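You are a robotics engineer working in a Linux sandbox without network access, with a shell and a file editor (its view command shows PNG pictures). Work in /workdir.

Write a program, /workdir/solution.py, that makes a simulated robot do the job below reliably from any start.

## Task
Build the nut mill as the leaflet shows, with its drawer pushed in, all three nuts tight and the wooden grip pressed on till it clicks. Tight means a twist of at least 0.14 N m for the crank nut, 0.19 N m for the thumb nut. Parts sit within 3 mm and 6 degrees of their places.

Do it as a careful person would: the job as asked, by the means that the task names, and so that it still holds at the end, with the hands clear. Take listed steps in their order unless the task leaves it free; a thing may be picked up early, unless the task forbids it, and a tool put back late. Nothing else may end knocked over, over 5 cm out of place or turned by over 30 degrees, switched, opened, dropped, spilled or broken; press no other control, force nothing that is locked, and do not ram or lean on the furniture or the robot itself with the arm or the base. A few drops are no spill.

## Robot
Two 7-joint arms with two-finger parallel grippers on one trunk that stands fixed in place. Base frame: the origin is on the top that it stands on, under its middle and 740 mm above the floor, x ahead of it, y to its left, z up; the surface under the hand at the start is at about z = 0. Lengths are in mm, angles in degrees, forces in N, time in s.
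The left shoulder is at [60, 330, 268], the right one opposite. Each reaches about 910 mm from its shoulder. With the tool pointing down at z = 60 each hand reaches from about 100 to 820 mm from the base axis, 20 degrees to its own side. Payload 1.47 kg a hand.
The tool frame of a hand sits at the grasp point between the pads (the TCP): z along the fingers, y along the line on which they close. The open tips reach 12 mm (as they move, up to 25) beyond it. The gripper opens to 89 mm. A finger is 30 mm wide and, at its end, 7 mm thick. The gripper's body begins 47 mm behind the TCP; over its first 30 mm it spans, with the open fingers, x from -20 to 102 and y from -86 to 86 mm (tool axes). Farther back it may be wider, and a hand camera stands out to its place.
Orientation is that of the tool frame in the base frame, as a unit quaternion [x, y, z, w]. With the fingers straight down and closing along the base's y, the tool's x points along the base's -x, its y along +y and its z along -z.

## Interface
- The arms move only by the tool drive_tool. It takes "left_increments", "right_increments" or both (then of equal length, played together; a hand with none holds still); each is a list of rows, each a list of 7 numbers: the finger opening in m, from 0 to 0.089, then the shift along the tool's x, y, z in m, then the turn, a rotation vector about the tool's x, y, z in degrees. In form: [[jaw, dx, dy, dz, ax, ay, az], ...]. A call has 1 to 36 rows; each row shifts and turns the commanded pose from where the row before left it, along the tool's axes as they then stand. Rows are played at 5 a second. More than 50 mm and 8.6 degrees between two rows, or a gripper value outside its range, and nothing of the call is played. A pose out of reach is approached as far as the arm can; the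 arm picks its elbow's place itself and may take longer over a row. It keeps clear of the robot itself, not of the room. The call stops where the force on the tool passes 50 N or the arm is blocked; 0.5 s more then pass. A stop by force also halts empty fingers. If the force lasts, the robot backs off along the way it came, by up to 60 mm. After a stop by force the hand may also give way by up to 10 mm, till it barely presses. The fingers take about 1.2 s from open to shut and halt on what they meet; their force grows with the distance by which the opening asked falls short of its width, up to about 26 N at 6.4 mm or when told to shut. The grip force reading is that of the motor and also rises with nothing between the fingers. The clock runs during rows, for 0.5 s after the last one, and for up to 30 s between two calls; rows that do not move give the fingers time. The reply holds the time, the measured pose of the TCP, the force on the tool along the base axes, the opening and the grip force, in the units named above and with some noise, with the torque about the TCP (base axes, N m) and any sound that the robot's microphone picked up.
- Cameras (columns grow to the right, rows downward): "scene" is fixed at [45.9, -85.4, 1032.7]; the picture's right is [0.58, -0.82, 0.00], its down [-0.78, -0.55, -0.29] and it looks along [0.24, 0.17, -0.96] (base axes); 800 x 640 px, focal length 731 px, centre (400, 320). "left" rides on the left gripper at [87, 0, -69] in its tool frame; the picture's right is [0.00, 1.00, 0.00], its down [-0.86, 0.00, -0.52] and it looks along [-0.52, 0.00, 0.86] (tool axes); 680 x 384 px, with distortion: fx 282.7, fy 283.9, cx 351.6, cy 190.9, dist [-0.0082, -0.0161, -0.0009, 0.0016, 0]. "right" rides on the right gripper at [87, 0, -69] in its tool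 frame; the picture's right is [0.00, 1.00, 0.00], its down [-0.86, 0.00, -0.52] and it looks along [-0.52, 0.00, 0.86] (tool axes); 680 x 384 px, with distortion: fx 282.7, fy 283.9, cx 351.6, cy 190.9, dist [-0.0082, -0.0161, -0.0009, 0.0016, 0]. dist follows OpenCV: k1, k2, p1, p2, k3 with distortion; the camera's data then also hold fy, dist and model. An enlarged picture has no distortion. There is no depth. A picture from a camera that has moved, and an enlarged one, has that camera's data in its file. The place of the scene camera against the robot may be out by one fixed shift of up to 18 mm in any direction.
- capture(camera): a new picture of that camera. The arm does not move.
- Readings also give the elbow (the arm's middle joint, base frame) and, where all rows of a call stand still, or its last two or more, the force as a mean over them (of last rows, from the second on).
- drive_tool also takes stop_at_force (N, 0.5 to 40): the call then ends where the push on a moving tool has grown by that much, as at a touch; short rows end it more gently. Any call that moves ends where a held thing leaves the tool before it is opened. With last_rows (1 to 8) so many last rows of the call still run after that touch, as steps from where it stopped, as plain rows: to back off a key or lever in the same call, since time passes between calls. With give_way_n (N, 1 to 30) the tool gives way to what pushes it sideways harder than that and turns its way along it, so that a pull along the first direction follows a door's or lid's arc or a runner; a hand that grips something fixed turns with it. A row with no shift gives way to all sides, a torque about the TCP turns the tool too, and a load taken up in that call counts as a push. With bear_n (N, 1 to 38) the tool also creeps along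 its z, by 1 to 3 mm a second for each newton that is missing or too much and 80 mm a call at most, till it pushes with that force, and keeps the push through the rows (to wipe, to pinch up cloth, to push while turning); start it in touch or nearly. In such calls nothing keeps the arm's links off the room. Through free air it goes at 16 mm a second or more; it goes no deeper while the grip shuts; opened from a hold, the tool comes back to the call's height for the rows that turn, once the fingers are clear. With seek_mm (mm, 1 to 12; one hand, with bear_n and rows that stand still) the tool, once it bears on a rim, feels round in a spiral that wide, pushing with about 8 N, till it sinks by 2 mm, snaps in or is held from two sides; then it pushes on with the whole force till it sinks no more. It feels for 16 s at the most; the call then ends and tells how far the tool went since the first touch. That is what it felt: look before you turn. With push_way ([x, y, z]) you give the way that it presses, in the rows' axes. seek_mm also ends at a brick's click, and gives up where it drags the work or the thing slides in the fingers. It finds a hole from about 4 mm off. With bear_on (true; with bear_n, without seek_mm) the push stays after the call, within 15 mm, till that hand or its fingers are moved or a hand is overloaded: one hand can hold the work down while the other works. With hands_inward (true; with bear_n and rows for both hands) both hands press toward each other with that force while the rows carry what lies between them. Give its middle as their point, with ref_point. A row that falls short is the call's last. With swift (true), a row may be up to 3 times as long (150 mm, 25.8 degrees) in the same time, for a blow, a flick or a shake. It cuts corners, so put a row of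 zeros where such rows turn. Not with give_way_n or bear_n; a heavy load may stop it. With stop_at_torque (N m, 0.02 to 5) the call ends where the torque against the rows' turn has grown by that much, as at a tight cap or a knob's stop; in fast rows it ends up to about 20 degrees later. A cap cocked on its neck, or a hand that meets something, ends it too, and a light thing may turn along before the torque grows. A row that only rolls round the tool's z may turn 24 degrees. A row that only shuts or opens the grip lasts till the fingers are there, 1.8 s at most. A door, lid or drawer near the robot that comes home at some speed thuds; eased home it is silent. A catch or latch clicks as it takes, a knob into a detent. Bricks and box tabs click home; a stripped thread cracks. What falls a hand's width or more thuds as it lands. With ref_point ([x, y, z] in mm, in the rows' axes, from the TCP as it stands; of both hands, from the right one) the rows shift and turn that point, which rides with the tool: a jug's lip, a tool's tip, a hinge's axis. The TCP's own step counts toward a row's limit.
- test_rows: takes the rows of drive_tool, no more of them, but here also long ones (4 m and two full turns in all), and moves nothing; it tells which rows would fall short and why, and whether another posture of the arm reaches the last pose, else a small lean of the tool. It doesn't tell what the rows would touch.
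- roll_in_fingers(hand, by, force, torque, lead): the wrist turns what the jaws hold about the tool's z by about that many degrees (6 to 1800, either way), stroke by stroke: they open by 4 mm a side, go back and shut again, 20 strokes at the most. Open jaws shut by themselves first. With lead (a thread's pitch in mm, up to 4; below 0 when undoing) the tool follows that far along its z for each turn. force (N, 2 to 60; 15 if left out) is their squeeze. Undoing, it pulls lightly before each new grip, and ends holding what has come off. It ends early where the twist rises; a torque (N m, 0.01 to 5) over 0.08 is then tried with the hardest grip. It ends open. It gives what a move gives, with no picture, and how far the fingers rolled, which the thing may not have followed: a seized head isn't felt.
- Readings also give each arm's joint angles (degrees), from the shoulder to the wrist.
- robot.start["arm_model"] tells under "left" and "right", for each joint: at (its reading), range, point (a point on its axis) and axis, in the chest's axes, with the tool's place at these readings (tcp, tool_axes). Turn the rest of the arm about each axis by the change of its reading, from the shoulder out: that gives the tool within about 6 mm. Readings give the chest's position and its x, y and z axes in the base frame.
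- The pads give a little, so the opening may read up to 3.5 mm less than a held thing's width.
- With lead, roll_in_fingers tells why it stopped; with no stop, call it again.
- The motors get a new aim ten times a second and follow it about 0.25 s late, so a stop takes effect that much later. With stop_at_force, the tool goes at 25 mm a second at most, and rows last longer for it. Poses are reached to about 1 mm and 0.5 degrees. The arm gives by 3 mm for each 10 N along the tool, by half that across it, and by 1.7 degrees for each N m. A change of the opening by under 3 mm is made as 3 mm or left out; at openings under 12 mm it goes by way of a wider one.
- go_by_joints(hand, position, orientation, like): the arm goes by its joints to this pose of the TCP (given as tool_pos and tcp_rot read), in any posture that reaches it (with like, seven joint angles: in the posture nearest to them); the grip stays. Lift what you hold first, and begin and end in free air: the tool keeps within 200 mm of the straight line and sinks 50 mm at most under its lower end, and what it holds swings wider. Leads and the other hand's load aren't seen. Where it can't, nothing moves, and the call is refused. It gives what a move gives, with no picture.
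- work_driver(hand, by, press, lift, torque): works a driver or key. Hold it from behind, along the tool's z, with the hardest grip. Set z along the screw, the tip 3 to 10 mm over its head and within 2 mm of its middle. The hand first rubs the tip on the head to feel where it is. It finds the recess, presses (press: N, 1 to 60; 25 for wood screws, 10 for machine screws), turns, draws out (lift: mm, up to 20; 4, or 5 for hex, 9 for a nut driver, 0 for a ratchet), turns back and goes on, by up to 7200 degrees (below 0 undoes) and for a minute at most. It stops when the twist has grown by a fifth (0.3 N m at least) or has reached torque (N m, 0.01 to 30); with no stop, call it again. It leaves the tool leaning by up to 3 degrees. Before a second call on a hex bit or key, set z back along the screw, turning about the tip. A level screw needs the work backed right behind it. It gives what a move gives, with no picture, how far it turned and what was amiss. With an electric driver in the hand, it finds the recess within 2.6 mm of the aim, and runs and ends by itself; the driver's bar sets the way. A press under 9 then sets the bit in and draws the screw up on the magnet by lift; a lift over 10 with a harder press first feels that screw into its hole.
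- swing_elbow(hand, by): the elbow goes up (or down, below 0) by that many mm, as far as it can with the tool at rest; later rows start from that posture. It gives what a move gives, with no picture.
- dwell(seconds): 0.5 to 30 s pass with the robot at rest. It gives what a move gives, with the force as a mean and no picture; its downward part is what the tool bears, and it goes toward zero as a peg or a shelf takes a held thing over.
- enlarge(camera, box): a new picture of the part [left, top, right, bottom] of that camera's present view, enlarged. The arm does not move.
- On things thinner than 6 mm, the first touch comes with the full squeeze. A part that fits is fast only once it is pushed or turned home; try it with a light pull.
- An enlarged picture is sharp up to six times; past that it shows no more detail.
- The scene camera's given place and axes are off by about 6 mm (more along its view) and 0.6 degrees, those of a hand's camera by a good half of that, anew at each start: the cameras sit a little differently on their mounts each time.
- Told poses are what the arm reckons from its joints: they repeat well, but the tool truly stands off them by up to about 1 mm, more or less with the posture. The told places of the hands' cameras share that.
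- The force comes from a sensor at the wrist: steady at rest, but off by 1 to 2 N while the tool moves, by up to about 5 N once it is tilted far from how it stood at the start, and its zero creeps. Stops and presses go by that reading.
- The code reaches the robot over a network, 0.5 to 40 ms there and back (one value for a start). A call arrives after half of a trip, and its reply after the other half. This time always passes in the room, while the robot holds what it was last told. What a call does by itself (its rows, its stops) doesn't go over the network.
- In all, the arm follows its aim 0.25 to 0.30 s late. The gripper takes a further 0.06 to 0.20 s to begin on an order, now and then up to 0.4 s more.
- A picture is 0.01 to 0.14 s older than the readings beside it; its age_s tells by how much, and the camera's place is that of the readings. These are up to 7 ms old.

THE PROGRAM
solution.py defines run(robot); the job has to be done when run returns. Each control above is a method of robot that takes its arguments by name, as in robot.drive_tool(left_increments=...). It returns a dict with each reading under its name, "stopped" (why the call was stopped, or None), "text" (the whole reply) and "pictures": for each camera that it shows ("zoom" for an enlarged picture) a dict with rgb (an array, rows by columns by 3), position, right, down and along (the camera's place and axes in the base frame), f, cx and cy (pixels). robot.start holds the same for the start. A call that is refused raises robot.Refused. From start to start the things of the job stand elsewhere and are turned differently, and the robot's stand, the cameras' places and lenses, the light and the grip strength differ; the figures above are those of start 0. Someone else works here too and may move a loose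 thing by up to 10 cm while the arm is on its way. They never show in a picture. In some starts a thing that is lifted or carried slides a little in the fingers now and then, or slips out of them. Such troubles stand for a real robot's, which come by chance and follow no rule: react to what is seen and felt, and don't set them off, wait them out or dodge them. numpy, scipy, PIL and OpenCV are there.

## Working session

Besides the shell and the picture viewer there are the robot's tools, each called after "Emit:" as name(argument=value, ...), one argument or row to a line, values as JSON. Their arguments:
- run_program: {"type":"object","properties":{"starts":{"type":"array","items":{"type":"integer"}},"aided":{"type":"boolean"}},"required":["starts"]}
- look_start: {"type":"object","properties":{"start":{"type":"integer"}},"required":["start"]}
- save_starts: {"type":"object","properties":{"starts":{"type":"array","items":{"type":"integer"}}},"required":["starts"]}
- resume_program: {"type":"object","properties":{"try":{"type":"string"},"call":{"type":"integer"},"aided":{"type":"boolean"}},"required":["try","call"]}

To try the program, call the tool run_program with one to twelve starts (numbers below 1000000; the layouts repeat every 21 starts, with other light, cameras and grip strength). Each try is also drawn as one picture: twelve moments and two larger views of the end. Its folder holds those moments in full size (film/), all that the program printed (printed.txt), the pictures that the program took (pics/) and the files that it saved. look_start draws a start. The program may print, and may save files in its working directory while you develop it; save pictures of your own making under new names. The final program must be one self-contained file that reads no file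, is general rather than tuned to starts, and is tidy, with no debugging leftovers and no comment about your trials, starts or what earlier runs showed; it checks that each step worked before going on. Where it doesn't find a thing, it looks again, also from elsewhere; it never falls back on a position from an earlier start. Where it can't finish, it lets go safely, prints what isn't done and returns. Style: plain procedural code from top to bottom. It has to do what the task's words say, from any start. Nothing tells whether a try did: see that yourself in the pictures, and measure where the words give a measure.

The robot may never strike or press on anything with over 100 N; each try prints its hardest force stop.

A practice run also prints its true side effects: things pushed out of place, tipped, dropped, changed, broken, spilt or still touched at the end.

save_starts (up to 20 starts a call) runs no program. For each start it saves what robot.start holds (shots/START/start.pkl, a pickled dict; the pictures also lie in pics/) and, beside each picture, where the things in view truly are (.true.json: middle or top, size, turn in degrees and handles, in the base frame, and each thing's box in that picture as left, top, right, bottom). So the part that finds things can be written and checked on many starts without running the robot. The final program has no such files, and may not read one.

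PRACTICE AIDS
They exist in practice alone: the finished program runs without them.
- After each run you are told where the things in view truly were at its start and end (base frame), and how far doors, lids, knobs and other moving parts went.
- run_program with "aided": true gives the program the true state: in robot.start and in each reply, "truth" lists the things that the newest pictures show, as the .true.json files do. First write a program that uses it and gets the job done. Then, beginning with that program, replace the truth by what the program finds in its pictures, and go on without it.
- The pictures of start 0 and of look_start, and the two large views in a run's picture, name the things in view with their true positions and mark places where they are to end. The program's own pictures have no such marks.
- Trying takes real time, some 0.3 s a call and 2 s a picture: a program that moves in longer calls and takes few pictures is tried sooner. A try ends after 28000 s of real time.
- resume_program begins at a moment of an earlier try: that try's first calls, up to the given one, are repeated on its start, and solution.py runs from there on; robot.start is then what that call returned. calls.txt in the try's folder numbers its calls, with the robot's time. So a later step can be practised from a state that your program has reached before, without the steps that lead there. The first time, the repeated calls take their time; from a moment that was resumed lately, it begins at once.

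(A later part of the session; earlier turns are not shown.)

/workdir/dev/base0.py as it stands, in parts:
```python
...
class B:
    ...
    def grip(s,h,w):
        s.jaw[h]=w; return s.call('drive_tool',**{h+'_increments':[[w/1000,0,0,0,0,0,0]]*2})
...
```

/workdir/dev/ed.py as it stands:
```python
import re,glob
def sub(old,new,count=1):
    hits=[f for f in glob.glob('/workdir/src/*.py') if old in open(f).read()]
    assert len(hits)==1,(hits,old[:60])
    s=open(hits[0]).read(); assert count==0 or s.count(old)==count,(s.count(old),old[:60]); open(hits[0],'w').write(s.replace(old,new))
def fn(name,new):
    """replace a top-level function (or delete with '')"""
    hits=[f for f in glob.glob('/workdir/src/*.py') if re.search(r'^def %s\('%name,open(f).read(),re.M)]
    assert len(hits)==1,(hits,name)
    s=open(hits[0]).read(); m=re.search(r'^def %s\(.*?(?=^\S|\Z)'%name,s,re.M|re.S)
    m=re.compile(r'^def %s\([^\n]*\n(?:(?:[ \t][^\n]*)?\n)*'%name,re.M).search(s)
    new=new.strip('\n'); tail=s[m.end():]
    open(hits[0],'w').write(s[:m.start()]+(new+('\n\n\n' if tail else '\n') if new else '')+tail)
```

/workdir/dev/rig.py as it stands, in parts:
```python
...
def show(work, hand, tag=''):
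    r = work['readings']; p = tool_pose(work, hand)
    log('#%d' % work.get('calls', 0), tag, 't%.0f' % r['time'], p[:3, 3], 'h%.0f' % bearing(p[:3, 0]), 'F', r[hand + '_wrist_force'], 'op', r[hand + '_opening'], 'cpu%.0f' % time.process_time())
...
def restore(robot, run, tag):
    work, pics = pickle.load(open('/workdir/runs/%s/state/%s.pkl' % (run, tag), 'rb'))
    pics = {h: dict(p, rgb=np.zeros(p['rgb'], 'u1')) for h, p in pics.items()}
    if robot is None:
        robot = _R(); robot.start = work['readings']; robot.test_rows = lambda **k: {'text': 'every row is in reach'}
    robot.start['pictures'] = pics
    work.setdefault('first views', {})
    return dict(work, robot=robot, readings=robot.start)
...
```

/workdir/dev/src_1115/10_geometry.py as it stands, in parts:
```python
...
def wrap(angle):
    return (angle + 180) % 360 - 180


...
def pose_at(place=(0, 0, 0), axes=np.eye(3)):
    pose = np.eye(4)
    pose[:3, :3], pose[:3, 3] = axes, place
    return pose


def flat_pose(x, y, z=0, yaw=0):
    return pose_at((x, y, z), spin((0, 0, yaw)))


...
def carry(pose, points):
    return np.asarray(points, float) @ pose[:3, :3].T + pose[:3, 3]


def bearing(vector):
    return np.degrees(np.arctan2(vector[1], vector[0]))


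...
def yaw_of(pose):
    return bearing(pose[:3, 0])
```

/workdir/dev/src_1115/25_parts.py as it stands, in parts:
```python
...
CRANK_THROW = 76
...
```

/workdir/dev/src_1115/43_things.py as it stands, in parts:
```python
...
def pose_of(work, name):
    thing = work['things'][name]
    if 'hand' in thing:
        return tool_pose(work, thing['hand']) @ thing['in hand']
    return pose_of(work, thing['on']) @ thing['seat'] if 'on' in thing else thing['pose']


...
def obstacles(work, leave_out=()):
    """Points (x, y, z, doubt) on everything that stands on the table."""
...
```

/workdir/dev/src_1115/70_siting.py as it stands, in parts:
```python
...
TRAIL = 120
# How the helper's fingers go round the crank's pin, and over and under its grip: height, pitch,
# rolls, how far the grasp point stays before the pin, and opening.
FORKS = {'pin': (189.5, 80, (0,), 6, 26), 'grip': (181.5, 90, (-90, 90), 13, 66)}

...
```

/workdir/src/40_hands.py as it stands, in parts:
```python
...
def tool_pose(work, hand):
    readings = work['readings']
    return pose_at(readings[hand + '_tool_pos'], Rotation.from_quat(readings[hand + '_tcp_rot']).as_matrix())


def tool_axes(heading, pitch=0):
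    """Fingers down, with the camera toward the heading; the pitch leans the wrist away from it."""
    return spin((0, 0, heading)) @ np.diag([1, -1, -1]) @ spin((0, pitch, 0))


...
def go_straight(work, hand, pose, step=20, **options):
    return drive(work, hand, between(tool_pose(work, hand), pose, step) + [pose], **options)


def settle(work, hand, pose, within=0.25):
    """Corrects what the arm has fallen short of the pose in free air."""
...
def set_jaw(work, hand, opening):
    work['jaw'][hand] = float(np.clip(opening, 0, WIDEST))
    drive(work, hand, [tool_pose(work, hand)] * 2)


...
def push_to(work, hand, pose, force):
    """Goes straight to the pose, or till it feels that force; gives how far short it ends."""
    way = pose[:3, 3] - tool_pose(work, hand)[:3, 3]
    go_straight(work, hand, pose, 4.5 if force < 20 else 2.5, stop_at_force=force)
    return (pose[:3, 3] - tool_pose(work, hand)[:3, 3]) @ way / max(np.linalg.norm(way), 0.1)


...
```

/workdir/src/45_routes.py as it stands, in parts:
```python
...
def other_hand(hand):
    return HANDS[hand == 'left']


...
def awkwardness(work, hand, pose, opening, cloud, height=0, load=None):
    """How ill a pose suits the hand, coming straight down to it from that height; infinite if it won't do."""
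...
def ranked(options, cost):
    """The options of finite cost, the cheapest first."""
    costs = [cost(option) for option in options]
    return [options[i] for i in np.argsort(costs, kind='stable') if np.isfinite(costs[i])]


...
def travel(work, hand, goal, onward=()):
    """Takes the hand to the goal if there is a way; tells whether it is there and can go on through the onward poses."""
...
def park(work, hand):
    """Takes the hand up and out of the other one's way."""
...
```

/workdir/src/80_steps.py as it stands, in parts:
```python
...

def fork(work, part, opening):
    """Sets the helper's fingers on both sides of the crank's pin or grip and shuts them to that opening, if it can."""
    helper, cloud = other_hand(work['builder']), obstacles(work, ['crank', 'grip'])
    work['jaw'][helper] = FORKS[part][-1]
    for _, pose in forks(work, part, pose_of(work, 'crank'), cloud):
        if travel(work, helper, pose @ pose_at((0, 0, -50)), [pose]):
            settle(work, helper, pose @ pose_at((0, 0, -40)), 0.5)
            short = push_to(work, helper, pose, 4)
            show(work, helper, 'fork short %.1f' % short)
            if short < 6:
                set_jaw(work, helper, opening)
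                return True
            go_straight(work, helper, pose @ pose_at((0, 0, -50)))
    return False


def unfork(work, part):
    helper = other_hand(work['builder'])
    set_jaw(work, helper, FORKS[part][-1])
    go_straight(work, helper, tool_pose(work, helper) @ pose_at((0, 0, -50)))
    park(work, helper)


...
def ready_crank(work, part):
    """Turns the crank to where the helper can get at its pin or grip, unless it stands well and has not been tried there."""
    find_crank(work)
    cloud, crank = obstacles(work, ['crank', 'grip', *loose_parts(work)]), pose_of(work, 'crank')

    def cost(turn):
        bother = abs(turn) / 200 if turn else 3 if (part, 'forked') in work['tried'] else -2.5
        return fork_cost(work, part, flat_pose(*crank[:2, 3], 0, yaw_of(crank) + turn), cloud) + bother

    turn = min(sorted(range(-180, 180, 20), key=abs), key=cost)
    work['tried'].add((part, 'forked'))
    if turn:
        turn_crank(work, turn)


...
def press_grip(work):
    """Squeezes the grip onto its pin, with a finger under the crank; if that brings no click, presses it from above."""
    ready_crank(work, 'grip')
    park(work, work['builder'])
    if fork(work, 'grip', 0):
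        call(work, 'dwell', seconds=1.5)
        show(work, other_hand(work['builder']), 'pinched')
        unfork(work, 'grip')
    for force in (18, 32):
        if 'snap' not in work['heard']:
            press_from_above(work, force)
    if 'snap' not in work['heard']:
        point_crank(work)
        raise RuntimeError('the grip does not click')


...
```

```bash
cd /workdir; ls runs | tail -12; ls runs/044_start*/ | head -40; cat dev/rig.py; cat dev/mk.py
```

```text
043_start76
044_start100
044_start101
044_start84
044_start86
044_start87
044_start93
044_start94
044_start95
044_start98
044_start99
dry
runs/044_start100/:
calls.txt
film
film.png
log.txt
pics
printed.txt
solution.py
state
views

runs/044_start101/:
calls.txt
film
film.png
log.txt
pics
printed.txt
solution.py
state
views

runs/044_start84/:
calls.txt
film
film.png
log.txt
pics
printed.txt
solution.py
state
views

runs/044_start86/:
calls.txt
film
film.png
log.txt
pics
printed.txt
"""Dev rig: loads src/*.py into one namespace, logs calls, keeps views, checkpoints."""
import os
for _v in ('OMP_NUM_THREADS','OPENBLAS_NUM_THREADS'): os.environ[_v]='1'
import resource, glob, pickle, time, sys, traceback
for _f in sorted(glob.glob('/workdir/src/[0-9]*.py')): exec(compile(open(_f).read(), _f, 'exec'))
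cv2.setNumThreads(1)
np.set_printoptions(precision=1, suppress=True, linewidth=200)
LOG = None
def log(*a):
    global LOG
    if LOG is None: LOG = open('log.txt', 'a', buffering=1)
    print(*a, file=LOG)
_call, _look, _look_wide, _attempt = call, look, look_wide, attempt
T0 = time.time(); CAP = 3300
def call(work, control, **k):
    if time.time() - T0 > CAP: raise SystemExit('real time cap')
    r = _call(work, control, **k); work['calls'] = work.get('calls', 0) + 1
    if r.get('truth') and control == 'enlarge': work['truth'] = r['truth']
    if control == 'test_rows' and 'every row' not in r['text']: log('   test_rows:', r['text'][:200].replace('\n', ' '))
    for l in r['text'].split('\n'):
        if control not in ('test_rows', 'enlarge', 'capture') and not l.startswith(('left_', 'right_', 'chest', 'time', 'stops so far', 'head pan', 'hardest press', 'fingers rolled', 'strokes', 'left joints', 'right joints')) and l.strip() and ('changed by as much' not in l or k.get('stop_at_force', 0) > 10): log('   #%d %s:' % (work['calls'], control), l[:230])
    return r
def keep(work, v, tag=''):
    v['id'] = work['calls']; os.makedirs('views', exist_ok=True)
    jpg = cv2.imencode('.jpg', v['rgb'], [cv2.IMWRITE_JPEG_QUALITY, 96, cv2.IMWRITE_JPEG_SAMPLING_FACTOR, cv2.IMWRITE_JPEG_SAMPLING_FACTOR_444])[1]
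    pickle.dump(dict(view=dict(v, rgb=jpg), things=work['things'], lens=work['lens'], readings={k: x for k, x in work['readings'].items() if k.endswith(('pos', 'rot', 'opening'))}), open('views/%04d%s.pkl' % (work['calls'], tag), 'wb'))
    return v
def load_view(f):
    d = pickle.load(open(f, 'rb')); d['view']['rgb'] = cv2.imdecode(d['view']['rgb'], 1); return d
def look(work, hand, points): return keep(work, _look(work, hand, points))
def look_wide(work, hand): return keep(work, _look_wide(work, hand), 'w')
def truth_of(work, name):
    f, p = shape_of(name), pose_of(work, name); lo, hi = extent(f, p); m = (lo + hi) / 2
    c = [np.array(o['centre']) - m for o in work.get('truth', ()) if KINDS.get(o['name']) == kind_of(name)]
    h = work['things'][name].get('hand'); A = tool_pose(work, h)[:3, :3] if h else np.eye(3)
    return 'true %s' % (A.T @ min(c, key=np.linalg.norm)) if c else ''
def attempt(work, step, *a):
    log('STEP', getattr(step, '__name__', None) or step.keywords['name'], work.get('calls', 0), 'MB', resource.getrusage(0).ru_maxrss // 1024)
    try: return _attempt(work, step, *a)
    except BaseException:
        log(traceback.format_exc()); checkpoint(work, 'crash'); raise
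def show(work, hand, tag=''):
    r = work['readings']; p = tool_pose(work, hand)
    log('#%d' % work.get('calls', 0), tag, 't%.0f' % r['time'], p[:3, 3], 'h%.0f' % bearing(p[:3, 0]), 'F', r[hand + '_wrist_force'], 'op', r[hand + '_opening'], 'cpu%.0f' % time.process_time())
def P(p): return None if p is None else '%s y%.1f t%.1f' % (p[:3, 3], bearing(p[:3, 0]), angle_between(p[:3, 2], (0, 0, 1)))
def checkpoint(work, tag):
    os.makedirs('state', exist_ok=True)
    d = {k: v for k, v in work.items() if k != 'robot'}; d['first views'] = {}; d['readings'] = {k: v for k, v in work['readings'].items() if k != 'pictures'}
    pics = {h: dict(p, rgb=p['rgb'].shape) for h, p in work['robot'].start['pictures'].items()}
    pickle.dump((d, pics), open('state/%s.pkl' % tag, 'wb'))
    log('CHECKPOINT', tag, 'call', work.get('calls', 0))
class _R:
    class Refused(Exception): pass
def restore(robot, run, tag):
    work, pics = pickle.load(open('/workdir/runs/%s/state/%s.pkl' % (run, tag), 'rb'))
    pics = {h: dict(p, rgb=np.zeros(p['rgb'], 'u1')) for h, p in pics.items()}
    if robot is None:
        robot = _R(); robot.start = work['readings']; robot.test_rows = lambda **k: {'text': 'every row is in reach'}
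    robot.start['pictures'] = pics
    work.setdefault('first views', {})
    return dict(work, robot=robot, readings=robot.start)
def draw(v, items, s=1.5, gain=1.5, others=()):
    im = cv2.resize(np.clip(v['rgb'][:, :, ::-1] * float(gain), 0, 255).astype('u1'), None, fx=s, fy=s, interpolation=cv2.INTER_CUBIC)
    for i, (form, pose) in enumerate(items):
        for p in visible_edges(form, pose, v, [*others, *items[:i], *items[i + 1:]])[1]:
            cv2.circle(im, tuple(np.round(((p + .5) * s - .5) * 16).astype(int)), 16, [(0, 0, 255), (0, 255, 0), (255, 0, 255)][i % 3], -1, cv2.LINE_AA, 4)
    return im
KINDS = {'mill body': 'body', 'meal drawer': 'drawer', 'burr ring': 'ring', 'cone shaft': 'shaft', 'brass hopper': 'hopper', 'bridge bar': 'bar', 'nylon bush': 'bush', 'knurled collar': 'collar', 'crank arm': 'crank', 'long spacer': 'spacer', 'wooden grip': 'grip', 'crank nut': 'crank nut', 'thumb nut': 'thumb nut', 'parts board': 'board'}
"""self-contained dev build (with logging) -> solution.py"""
import glob,sys
rig=open('/workdir/dev/rig.py').read().split('\n')
head='\n'.join(rig[1:4]); tail='\n'.join(rig[5:]).replace('CAP = 3300','CAP = 5400')
open('/workdir/solution.py','w').write(head+'\n'+'\n\n'.join(open(f).read() for f in sorted(glob.glob('/workdir/src/[0-9]*.py')))+'\n'+tail)
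```

```bash
cd /workdir; cat > dev/t32.py <<'E'
exec(open('/workdir/dev/rig.py').read())
LOG=sys.stdout
def forks2(work, helper, part, crank, cloud, asides, lim):
    pin, (z, pitch, rolls, back, opening) = carry(crank, (CRANK_THROW, 0, 0)), FORKS[part]
    shoulder, options = work['shoulder'][helper], []
    for aside, roll in product(asides, rolls):
        heading = yaw_of(crank) + 180 + aside
        if abs(wrap(heading - bearing(pin - shoulder))) < lim:
            pose = pose_at((*pin[:2], z), tool_axes(heading, pitch)) @ flat_pose(0, 0, -back, roll)
            folded = max(240 - np.linalg.norm((carry(pose, (0, 0, -300)) - shoulder)[:2]), 0)
            cost = max(awkwardness(work, helper, pose @ pose_at((0, 0, out)), opening, cloud) for out in (0, -50))
            options.append(cost + folded / 40 + abs(aside) / 40)
    return min(options, default=np.inf)
for run in sys.argv[1:]:
    try: w=restore(None,run,'step14')
    except Exception as e: print(run,'no state'); continue
    f=restore(None,run,'fresh'); w['clutter']=f['clutter']; w['table']=f['table']
    cloud=obstacles(w,['crank','grip']); c=pose_of(w,'crank')
    print(run,c[:2,3], 'right elbow', w['readings']['right_elbow'])
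    for hand,asides,lim in (('right',(0,-15,15,-30,30),55),('right',range(-40,41,8),70),('left',range(-40,41,8),130)):
        t=time.time()
        out=[(y,forks2(w,hand,'grip',flat_pose(*c[:2,3],0,y),cloud,asides,lim)) for y in range(-180,180,10)]
        print('  ',hand,lim,' '.join('%d:%.1f'%o for o in out if np.isfinite(o[1])),'%.1fs'%(time.time()-t))
E
python dev/t32.py 044_start{86,87,93,94,95,98,99,101}; grep -h -E "pinched|fork short|pressed|turned" runs/044_start*/log.txt | cut -c1-150 | head -70
```

```text
044_start86 [388.7 445.7] right elbow [-2.0, -278.0, 555.0]
   right 55 -150:2.1 -140:2.1 -130:4.2 -120:1.0 -110:1.7 -100:2.5 2.1s
   right 70 -160:2.8 -150:2.0 -140:1.6 -130:1.3 -120:1.0 -110:1.8 -100:2.2 -90:3.8 4.8s
   left 130 -180:2.0 -170:2.1 -160:3.3 -150:2.1 -140:1.9 -130:1.9 -120:1.6 -110:1.6 -100:2.3 -90:3.2 -80:8.9 -70:5.4 -60:3.6 -50:2.5 -40:2.1 -30:2.5 40:2.5 50:2.7 60:2.6 70:2.5 120:3.4 130:1.9 140:1.1 150:1.3 160:1.3 170:1.9 6.0s
044_start87 [474.  381.6] right elbow [-0.0, -277.8, 554.9]
   right 55 -170:3.6 -160:1.9 -150:1.4 -140:1.1 -130:0.8 -120:0.7 -110:0.7 -100:0.8 -90:1.1 -80:1.4 -70:1.6 1.5s
   right 70 -170:2.7 -160:1.9 -150:1.3 -140:1.1 -130:0.8 -120:0.7 -110:0.7 -100:0.8 -90:1.0 -80:1.3 -70:1.5 -60:2.7 3.8s
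   left 130 -170:4.3 -160:2.9 -150:2.0 -140:1.7 -130:1.4 -120:1.4 -110:1.0 -100:1.1 -90:0.9 -80:1.4 -70:1.9 -60:2.6 -50:2.7 3.6s
044_start93 [442.9 173. ] right elbow [0.1, -276.0, 555.0]
   right 55 -170:4.2 -150:4.7 -140:2.8 -130:2.5 -120:2.5 -110:4.3 -100:6.6 1.2s
   right 70 -180:6.3 -170:3.5 -160:3.2 -150:2.6 -140:3.0 -130:2.6 -120:2.5 -110:2.6 -100:3.2 -60:5.6 -50:6.0 3.4s
   left 130 -180:3.4 -170:3.3 -160:2.0 -150:1.7 -140:1.5 -130:1.3 -120:1.1 -110:1.8 -100:2.9 -60:5.4 40:5.1 50:7.4 60:5.0 70:4.7 80:4.6 110:10.2 120:4.1 130:3.0 140:3.3 150:3.7 160:4.0 5.0s
044_start94 [450.8 241. ] right elbow [0.1, -276.9, 554.9]
   right 55 -180:4.7 -170:4.2 -160:2.1 -150:2.1 -140:1.7 -130:1.2 -120:1.6 -110:2.0 -100:3.6 -80:7.0 -50:3.0 2.5s
   right 70 -180:4.0 -170:2.4 -160:2.0 -150:1.7 -140:1.5 -130:1.2 -120:1.7 -110:1.8 -100:2.4 -90:5.6 -80:7.0 -70:5.1 -60:5.9 -50:2.5 -40:3.3 170:4.0 4.2s
   left 130 -180:3.2 -170:3.0 -160:2.1 -150:1.7 -140:1.5 -130:1.1 -120:1.1 -110:1.5 -100:2.3 -90:3.8 -80:6.6 -70:11.4 -60:5.4 -50:3.1 -40:3.3 40:4.5 50:3.5 60:2.7 70:3.4 80:11.1 110:10.1 120:4.5 130:2.1 140:1.9 150:2.3 160:3.9 170:3.7 5.0s
044_start95 no state
044_start98 [344.7 465. ] right elbow [-0.1, -278.0, 555.1]
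   right 55 -110:2.4 1.4s
   right 70 -140:8.1 -110:3.9 -90:4.3 3.2s
   left 130 -160:3.8 -150:3.1 -140:2.7 -130:1.7 -120:1.3 -110:1.0 -100:1.1 -90:0.9 -80:0.9 -70:0.8 -60:0.9 -50:1.4 -40:1.9 -30:2.5 -20:3.5 40:1.9 50:1.8 60:1.8 70:1.7 80:1.6 90:1.3 100:1.1 110:0.8 120:0.8 130:0.9 140:1.5 150:2.5 7.7s
044_start99 [338.5 485.1] right elbow [-1.9, -279.2, 555.0]
   right 55 -140:2.1 -130:2.3 -120:3.6 -110:6.7 2.2s
   right 70 -150:2.9 -140:2.1 -130:2.1 -120:3.4 -110:4.5 4.5s
   left 130 -180:1.5 -170:1.9 -160:2.8 -150:3.7 -140:2.6 -130:2.3 -120:3.6 -110:5.0 -90:7.2 -80:2.5 -70:1.7 -60:1.0 -50:1.0 -40:1.2 -30:1.6 -20:1.9 100:3.3 110:1.9 120:1.2 130:0.8 140:0.8 150:1.0 160:1.1 170:1.2 6.9s
044_start101 [324.2  77. ] right elbow [-0.0, -276.9, 554.9]
   right 55 -170:10.6 -160:10.5 -130:4.9 -120:3.6 -110:6.9 -100:14.7 -80:3.6 -70:5.1 1.3s
   right 70 -160:10.0 -150:9.8 -140:5.4 -130:5.7 -120:5.3 -110:3.0 -100:3.7 -90:2.0 -80:3.4 -70:2.6 -60:4.5 -50:5.7 3.8s
   left 130 -180:3.7 -170:4.6 -160:4.6 -140:8.9 -120:10.7 -90:4.6 -80:2.6 -70:3.2 10:2.5 20:2.1 30:1.7 40:1.2 50:1.5 60:1.8 70:2.0 80:2.3 90:2.9 100:4.4 110:10.3 120:6.0 150:8.1 160:4.5 170:3.4 5.7s
#949 fork short 0.5 t1553 [276.7  13.  191.2] h83 F [-3.4, 1.1, 2.8] op 26.2 cpu324
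#1058 fork short 0.3 t1845 [271.   10.7 181.6] h-12 F [-3.5, 1.4, 2.6] op 65.6 cpu332
#1060 pinched t1853 [271.1  10.7 182.2] h-12 F [-3.6, 1.3, 2.6] op 49.9 cpu332
#1075 turned 48 t1877 [332.6   1.4 215.3] h-45 F [-1.0, -2.1, 0.3] op 25.6 cpu335
#1084 turned 4 t1891 [332.5   5.2 213.6] h-45 F [-1.3, 1.3, -1.8] op 25.6 cpu337
#943 fork short 0.1 t1545 [280.5  13.4 189.9] h25 F [-1.8, 0.2, -0.2] op 25.9 cpu283
#1193 turned 60 t2090 [344.7 -26.8 214.9] h-45 F [-0.1, 0.4, -0.9] op 25.6 cpu348
#1206 fork short 0.9 t2110 [346.  -40.1 181.6] h9 F [-0.7, 0.2, 0.1] op 65.6 cpu351
#1208 pinched t2118 [345.9 -40.3 182. ] h9 F [-0.6, -0.7, 2.7] op 49.9 cpu351
#1222 turned 42 t2142 [396.4 -15.4 214.9] h-45 F [-0.2, -0.9, -0.9] op 25.9 cpu353
#1233 turned 3 t2158 [398.7 -13.4 213.7] h-45 F [-1.7, 1.7, -2.9] op 25.9 cpu355
#1021 fork short -0.2 t1570 [367.2 370.2 190.9] h74 F [0.7, 0.0, 1.1] op 25.8 cpu287
#1132 fork short -0.8 t1872 [356.2 366.1 181.7] h144 F [0.9, -0.7, 1.1] op 66.0 cpu295
#1134 pinched t1880 [356.  365.9 181.4] h144 F [0.6, -0.7, 1.4] op 50.3 cpu295
#1150 turned -12 t1904 [348.8 383.3 214.7] h15 F [0.6, -1.3, -0.6] op 25.2 cpu298
#823 fork short 0.3 t1351 [454.7 305.2 191. ] h75 F [1.7, 0.1, -2.9] op 25.5 cpu178
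#935 fork short -0.0 t1657 [449.5 296.9 181.6] h162 F [1.6, 0.5, -3.0] op 65.5 cpu189
#937 pinched t1665 [449.7 296.6 182.2] h162 F [1.5, 0.1, -0.8] op 49.9 cpu189
#957 turned 54 t1697 [521.8 320.7 215. ] h0 F [-0.1, -2.4, 0.5] op 26.1 cpu192
#966 turned 3 t1709 [519.6 320.9 214.2] h0 F [-1.3, 0.1, -1.7] op 26.1 cpu194
#854 fork short -0.4 t1369 [369.8 143.5 190.3] h50 F [-0.3, 0.3, 2.1] op 25.6 cpu219
#968 turned 20 t1665 [385.3 125.4 214.5] h-30 F [-1.1, -0.2, 0.5] op 25.6 cpu228
#986 fork short 0.9 t1692 [379.7 114.3 182.1] h-21 F [0.7, 0.3, 2.3] op 65.6 cpu231
#988 pinched t1700 [379.9 114.6 182.3] h-22 F [0.2, 0.3, 2.8] op 50.0 cpu231
#1004 turned 13 t1725 [396.3 115.4 214.3] h-30 F [-2.7, -1.0, 0.4] op 25.6 cpu234
#1013 turned 4 t1738 [396.9 113.7 213.7] h-30 F [-0.3, 1.2, -1.8] op 25.6 cpu237
#1221 fork short -0.2 t1873 [386.3 194.9 189.8] h51 F [-1.3, -0.4, 0.3] op 25.6 cpu370
#1487 fork short 0.1 t2372 [378.9 190.5 181.8] h139 F [-1.0, -1.0, 0.6] op 65.9 cpu435
#1489 pinched t2380 [378.7 190.5 182.1] h138 F [-1.3, -1.0, 1.0] op 50.0 cpu435
#1505 turned 19 t2406 [404.1 182.6 213.7] h-15 F [0.5, 1.7, -1.6] op 25.6 cpu438
#769 fork short -0.1 t1296 [369.7 391.  190.3] h81 F [-1.0, -0.5, -0.4] op 25.5 cpu141
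#916 turned -60 t1651 [294.  411.5 214.2] h15 F [-0.4, -0.7, 0.2] op 25.5 cpu163
#936 fork short 0.4 t1682 [285.8 398.3 181.7] h-27 F [-0.2, 0.6, 0.1] op 65.5 cpu166
#938 pinched t1690 [285.9 398.5 182.5] h-27 F [-0.9, 0.2, 2.3] op 50.0 cpu166
#957 turned -100 t1728 [295.5 526.  214.1] h30 F [-0.6, 0.4, 0.2] op 25.9 cpu171
#966 turned -7 t1740 [294.2 528.8 213.6] h45 F [0.8, -2.5, -4.0] op 25.5 cpu172
#877 turned 40 t1271 [296.7 422.2 201.7] h15 F [1.2, 0.0, 0.9] op 0.0 cpu155
#898 fork short -1.2 t1302 [293.6 421.2 190.2] h85 F [0.2, -0.1, -0.2] op 25.9 cpu158
#1066 pressed 27.7 t1686 [291.6 425.2 228.7] h30 F [-0.4, -0.8, 3.7] op 0.0 cpu187
#1070 pressed 40.7 t1692 [292.5 424.8 227.7] h30 F [-0.7, -1.2, 5.8] op 0.0 cpu187
#1079 turned -14 t1705 [278.9 440.3 214.3] h30 F [0.3, 0.1, -0.2] op 25.7 cpu190
#1176 turned 20 t1776 [297.6 422.2 215.2] h30 F [0.2, -0.5, -0.3] op 25.2 cpu203
#1194 fork short 0.0 t1802 [292.2 409.6 181.5] h-18 F [0.3, -0.6, -0.3] op 66.0 cpu206
#1196 pinched t1809 [292.1 409.5 181.7] h-18 F [0.2, -1.3, 1.2] op 50.4 cpu206
#1211 turned -19 t1832 [278.1 438.6 214.1] h30 F [1.8, 0.3, -1.1] op 25.7 cpu208
```

```bash
cd /workdir; cp -r src dev/src_1245; cat > /tmp/e.py <<'E'
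import sys; sys.path.insert(0,'/workdir/dev')
from ed import *
sub("""# How the helper's fingers go round the crank's pin, and over and under its grip: height, pitch,
# rolls, how far the grasp point stays before the pin, and opening.
FORKS = {'pin': (189.5, 80, (0,), 6, 26), 'grip': (181.5, 90, (-90, 90), 13, 66)}""",
"""# How the fingers go round the crank's pin, and over and under its grip: height, pitch, rolls, how far
# the grasp point stays before the pin, how far the hand may point aside from its arm, and opening.
FORKS = {'pin': (189.5, 80, (0,), 6, 55, 26), 'grip': (181.5, 90, (-90, 90), 13, 100, 66)}""")
fn('forks', '''def forking_hand(work, part):
    """The helper holds the pin while the builder turns the nut; the builder squeezes the grip."""
    return work['builder'] if part == 'grip' else other_hand(work['builder'])


def forks(work, part, crank, cloud):
    """The poses, each after its cost, in which the fingers stand on both sides of that part of the crank."""
    hand, pin, (z, pitch, rolls, back, leeway, opening) = forking_hand(work, part), carry(crank, (CRANK_THROW, 0, 0)), FORKS[part]
    shoulder, options = work['shoulder'][hand], []
    for aside, roll in product((0, -15, 15, -30, 30), rolls):
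        heading = yaw_of(crank) + 180 + aside
        if abs(wrap(heading - bearing(pin - shoulder))) < leeway:
            pose = pose_at((*pin[:2], z), tool_axes(heading, pitch)) @ flat_pose(0, 0, -back, roll)
            folded = max(240 - np.linalg.norm((carry(pose, (0, 0, -300)) - shoulder)[:2]), 0)
            cost = max(awkwardness(work, hand, pose @ pose_at((0, 0, out)), opening, cloud) for out in (0, -50))
            options.append((cost + folded / 40 + abs(aside) / 40, pose))
    return ranked(options, lambda option: option[0])
''')
fn('fork', '''def fork(work, part, opening):
    """Sets the fingers on both sides of the crank's pin or grip and shuts them to that opening, if it can."""
    hand, cloud = forking_hand(work, part), obstacles(work, ['crank', 'grip'])
    work['jaw'][hand] = FORKS[part][-1]
    for _, pose in forks(work, part, pose_of(work, 'crank'), cloud):
        if travel(work, hand, pose @ pose_at((0, 0, -50)), [pose]):
            settle(work, hand, pose @ pose_at((0, 0, -40)), 0.5)
            short = push_to(work, hand, pose, 4)
            show(work, hand, 'fork short %.1f' % short)
            if short < 6:
                set_jaw(work, hand, opening)
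                return True
            go_straight(work, hand, pose @ pose_at((0, 0, -50)))
    return False
''')
fn('unfork', '''def unfork(work, part):
    hand = forking_hand(work, part)
    set_jaw(work, hand, FORKS[part][-1])
    go_straight(work, hand, tool_pose(work, hand) @ pose_at((0, 0, -50)))
    park(work, hand)
''')
sub("""    ready_crank(work, 'grip')
    park(work, work['builder'])
""","""    ready_crank(work, 'grip')
""")
sub("show(work, other_hand(work['builder']), 'pinched')","show(work, work['builder'], 'pinched')")
sub("to where the helper can get at its pin or grip","to where a hand can get at its pin or grip")
E
python /tmp/e.py; python dev/lint.py; cat dev/dry.py | head -120; ls runs/*/state/fresh.pkl
```

```text
unused [] dups set() lines 2787
"""dry.py run tag [seed] : runs the planning with a fake robot and perfect sight"""
exec(open('/workdir/dev/rig.py').read())
OUT=[]
def log(*a): OUT.append(' '.join(map(str,a)))
def checkpoint(work,tag):
    if tag.startswith('mishap'):
        d = {k: v for k, v in work.items() if k != 'robot'}
        pics = {h: dict(p, rgb=p['rgb'].shape) for h, p in work['robot'].start['pictures'].items()}
        os.makedirs('/workdir/runs/dry/state',exist_ok=True); pickle.dump((d,pics),open('/workdir/runs/dry/state/%s.pkl'%TAG,'wb'))
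class Fake:
    class Refused(Exception): pass
    def __init__(s,work):
        s.w=work; s.start=work['robot'].start; s.j={h:joints_of(work,h) for h in HANDS}; s.o={h:opening_of(work,h) for h in HANDS}; s.t=0; s.n=0
    def reply(s,text='',stopped=None):
        r=dict(text=text,stopped=stopped,time=s.t)
        for h in HANDS:
            p=arm_at(s.w,h,[s.j[h]])[0][0]
            r.update({h+'_tool_pos':p[:3,3],h+'_tcp_rot':Rotation.from_matrix(p[:3,:3]).as_quat(),h+'_opening':s.o[h],h+'_joint angles':s.j[h],h+'_wrist_force':0,h+'_elbow':arm_at(s.w,h,[s.j[h]])[1][0][0,:3]})
        return r
    def play(s,h,rows):
        p=arm_at(s.w,h,[s.j[h]])[0][0]; ps=[]
        for r in rows: p=p@pose_at(np.array(r[1:4])*1000,spin(r[4:])); ps.append(p)
        js=followed(s.w,h,s.j[h],ps+ps[-1:]); lo,hi=s.w['ranges'][h].T
        return js,((js>=lo-1)&(js<=hi+1)).all() and np.abs(arm_at(s.w,h,js[-1:])[0][0]-p).max()<1
    def drive_tool(s,**k):
        h='left' if 'left_increments' in k else 'right'; rows=k[h+'_increments']; js,ok=s.play(h,rows)
        for r in rows: assert np.linalg.norm(r[1:4])<=.05 and np.linalg.norm(r[4:])<=8.6 and 0<=r[0]<=.089
        if not ok: log('!! limit',h,js[0],js[-1])
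        s.j[h]=js[-1]; s.t+=.5+.2*len(rows); n=held_by(s.w,h); jaw=rows[-1][0]*1000
        s.o[h]=max(jaw,min(gape_for(n,hold_on(s.w,n))-9,85)) if n else jaw
        return s.reply()
    def dwell(s,seconds): return s.reply('heard: snap')
    def test_rows(s,**k):
        h='left' if 'left_increments' in k else 'right'
        return dict(text='every row is in reach' if s.play(h,k[h+'_increments'])[1] else 'short')
    def go_by_joints(s,hand,position,like,orientation):
        s.t+=.5+np.abs(np.array(like)-s.j[hand]).max()/45; s.j[hand]=np.array(like); return s.reply()
    def roll_in_fingers(s,hand,by,lead,torque):
        s.drive_tool(**{hand+'_increments':[[.038,0,0,lead/2400/20,0,0,by/20]]*20}); s.n+=1
        g=wall_gaps(s.w,hand,s.j[hand],[])[0]
        if g<8: log('!! roll near wall',g)
        return s.reply(stopped='rose to the torque' if s.n%2==0 else None)
def measure(work,hand,name,*a): note_pose(work,name,pose_of(work,name)); return True
def note_held(*a): pass
def has_slid(*a): return False
def aim(*a): pass
def seen_seated(work,hand,name,seat): return seat
def survey(work): pass
def examine(work,name,rough):
    f=shape_of(name); m=middle_of(f,rough); views_of(work,m+level_grid(50,25)); e=settling(name)[2][np.argmax(WAYS_UP[:,2]@rough[2,:3])]
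    log('   examine',name,P(rough),e)
    return 1,resting(f,rough[:3,:3] if e else spin((0,0,yaw_of(rough))),m*(1,1,0))
def look(*a): return None
_turn=turn_crank; TURN=[0]
def turn_crank(work,turn): TURN[0]=turn; log('turn',turn); _turn(work,turn)
def find_crank(work):
    hand=work['builder']; hub = pose_of(work, 'crank')[:3, 3]
    out, circle = bearing(hub - work['shoulder'][hand]), hub + rim(95, 20)[:, :3]
    if not any(go_to_see(work, hand, circle, out + roll, (-50, 0, 80)) for roll in (0, 100, -100)): raise RuntimeError('cannot see crank')
    turn=flat_pose(*hub,TURN[0])@inverse(flat_pose(*hub,0)); TURN[0]=0
    for n in ('crank','grip'):
        if built(work,n): note_pose(work,n,turn@pose_of(work,n))
if __name__=='__main__':
    RUN,CK=sys.argv[1:3]; TAG=RUN
    work=restore(None,RUN,CK); work.setdefault('tried',set())
    for b in ('arm base 1','arm base 2'): work['things'][b]['doubt']=9
    work['robot']=Fake(work); work['readings']=work['robot'].reply()
    work.setdefault('searched',{})
    if len(sys.argv)>3:
        dice=np.random.default_rng(int(sys.argv[3])); TAG=RUN+'_'+sys.argv[3]
        for n in dice.permutation([n for n in PARTS if n in work['things']])[:5]:
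            n=str(n); A=[a for a in stances(kind_of(n),True) if a[2,2]<.9]; old=work['things'].pop(n); cl=obstacles(work)
            work['things'][n]=old; at=pose_of(work,n)[:3,3]*(1,1,0); del work['things'][n]; a=A[dice.integers(len(A))]
            if n=='shaft': a=spin((0,96,0))
            for r in range(10,900,3):
                p=resting(shape_of(n),spin((0,0,dice.uniform(0,360)))@a,at+np.append(dice.uniform(-r,r,2),0))
                if room_round(shape_of(n),p,cl)>3 and wall_room(work,*extent(shape_of(n),p))>5 and p[0,3]>60: break
            note_pose(work,n,p,1); log('FALLEN',n,P(p))
    done=next(i for i,n in enumerate([*PARTS,None]) if n is None or not built(work,n))
    miss=[n for n in PARTS if n not in work['things']]
    attempt(work,make_safe); tries=0; slow=[]
    while done<len(STEPS) and tries<2:
        t=time.process_time(); ok=attempt(work,STEPS[done][1]); t=time.process_time()-t
        if t>15: slow.append('%s %.0f'%(STEPS[done][0][12:],t))
        if ok: done+=1; tries=0
        else: tries+=1; attempt(work,make_safe)
    for h in HANDS: attempt(work,park,h)
    os.makedirs('/workdir/dev/dry',exist_ok=True); open('/workdir/dev/dry/%s.txt'%TAG,'w').write('\n'.join(OUT)+'\n')
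    print(RUN,'OK' if done==len(STEPS) else 'FAILED '+STEPS[done][0],'missing',miss,'sim %.0f cpu %.0f'%(work['robot'].t,time.process_time()),'moved',[l.split()[3] for l in OUT if 'set down' in l and l[0]=='#'],'drags',sum('dragged' in l for l in OUT),'noroute',sum('no route' in l for l in OUT),'slow',slow,[l[:90] for l in OUT if l.startswith(('!!','   WALL'))][:3])
runs/038_start22/state/fresh.pkl
runs/038_start25/state/fresh.pkl
runs/038_start26/state/fresh.pkl
runs/038_start27/state/fresh.pkl
runs/038_start28/state/fresh.pkl
runs/038_start29/state/fresh.pkl
runs/039_start33/state/fresh.pkl
runs/039_start34/state/fresh.pkl
runs/039_start39/state/fresh.pkl
runs/039_start40/state/fresh.pkl
runs/044_start100/state/fresh.pkl
runs/044_start101/state/fresh.pkl
runs/044_start84/state/fresh.pkl
runs/044_start86/state/fresh.pkl
runs/044_start87/state/fresh.pkl
runs/044_start93/state/fresh.pkl
runs/044_start94/state/fresh.pkl
runs/044_start95/state/fresh.pkl
runs/044_start98/state/fresh.pkl
runs/044_start99/state/fresh.pkl
```

```bash
cd /workdir; (python dev/dry.py 044_start98 fresh & python dev/dry.py 039_start39 fresh; wait); grep -E "turn |fork|pinched|MISHAP" dev/dry/044_start98.txt dev/dry/039_start39.txt | cut -c1-160; python dev/mk.py; python -c "import ast;ast.parse(open('/workdir/solution.py').read())"
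```

```text
044_start98 OK missing [] sim 537 cpu 44 moved ['hopper', 'thumb', 'crank', 'grip'] drags 2 noroute 0 slow [] []
039_start39 OK missing [] sim 496 cpu 55 moved ['thumb', 'thumb', 'collar'] drags 0 noroute 0 slow ['thumb nut 1 19'] []
dev/dry/044_start98.txt:turn -40
dev/dry/044_start98.txt:#581 fork short -0.0 t414 [333.5 387.  190.5] h60 F 0 op 26.0 cpu36
dev/dry/044_start98.txt:#652 fork short 0.0 t512 [333.1 379.6 181.5] h-15 F 0 op 66.0 cpu42
dev/dry/044_start98.txt:#654 pinched t513 [333.1 379.6 181.5] h-15 F 0 op 0.0 cpu42
dev/dry/044_start98.txt:turn -124.99999999999994
dev/dry/039_start39.txt:turn 80
dev/dry/039_start39.txt:#411 fork short -0.0 t388 [255.6 -33.5 190.5] h105 F 0 op 26.0 cpu48
dev/dry/039_start39.txt:turn 140
dev/dry/039_start39.txt:#466 fork short 0.0 t472 [273.4 126.1 181.5] h-25 F 0 op 66.0 cpu53
dev/dry/039_start39.txt:#468 pinched t473 [273.4 126.1 181.5] h-25 F 0 op 0.0 cpu53
dev/dry/039_start39.txt:turn 50.00000000000003
```

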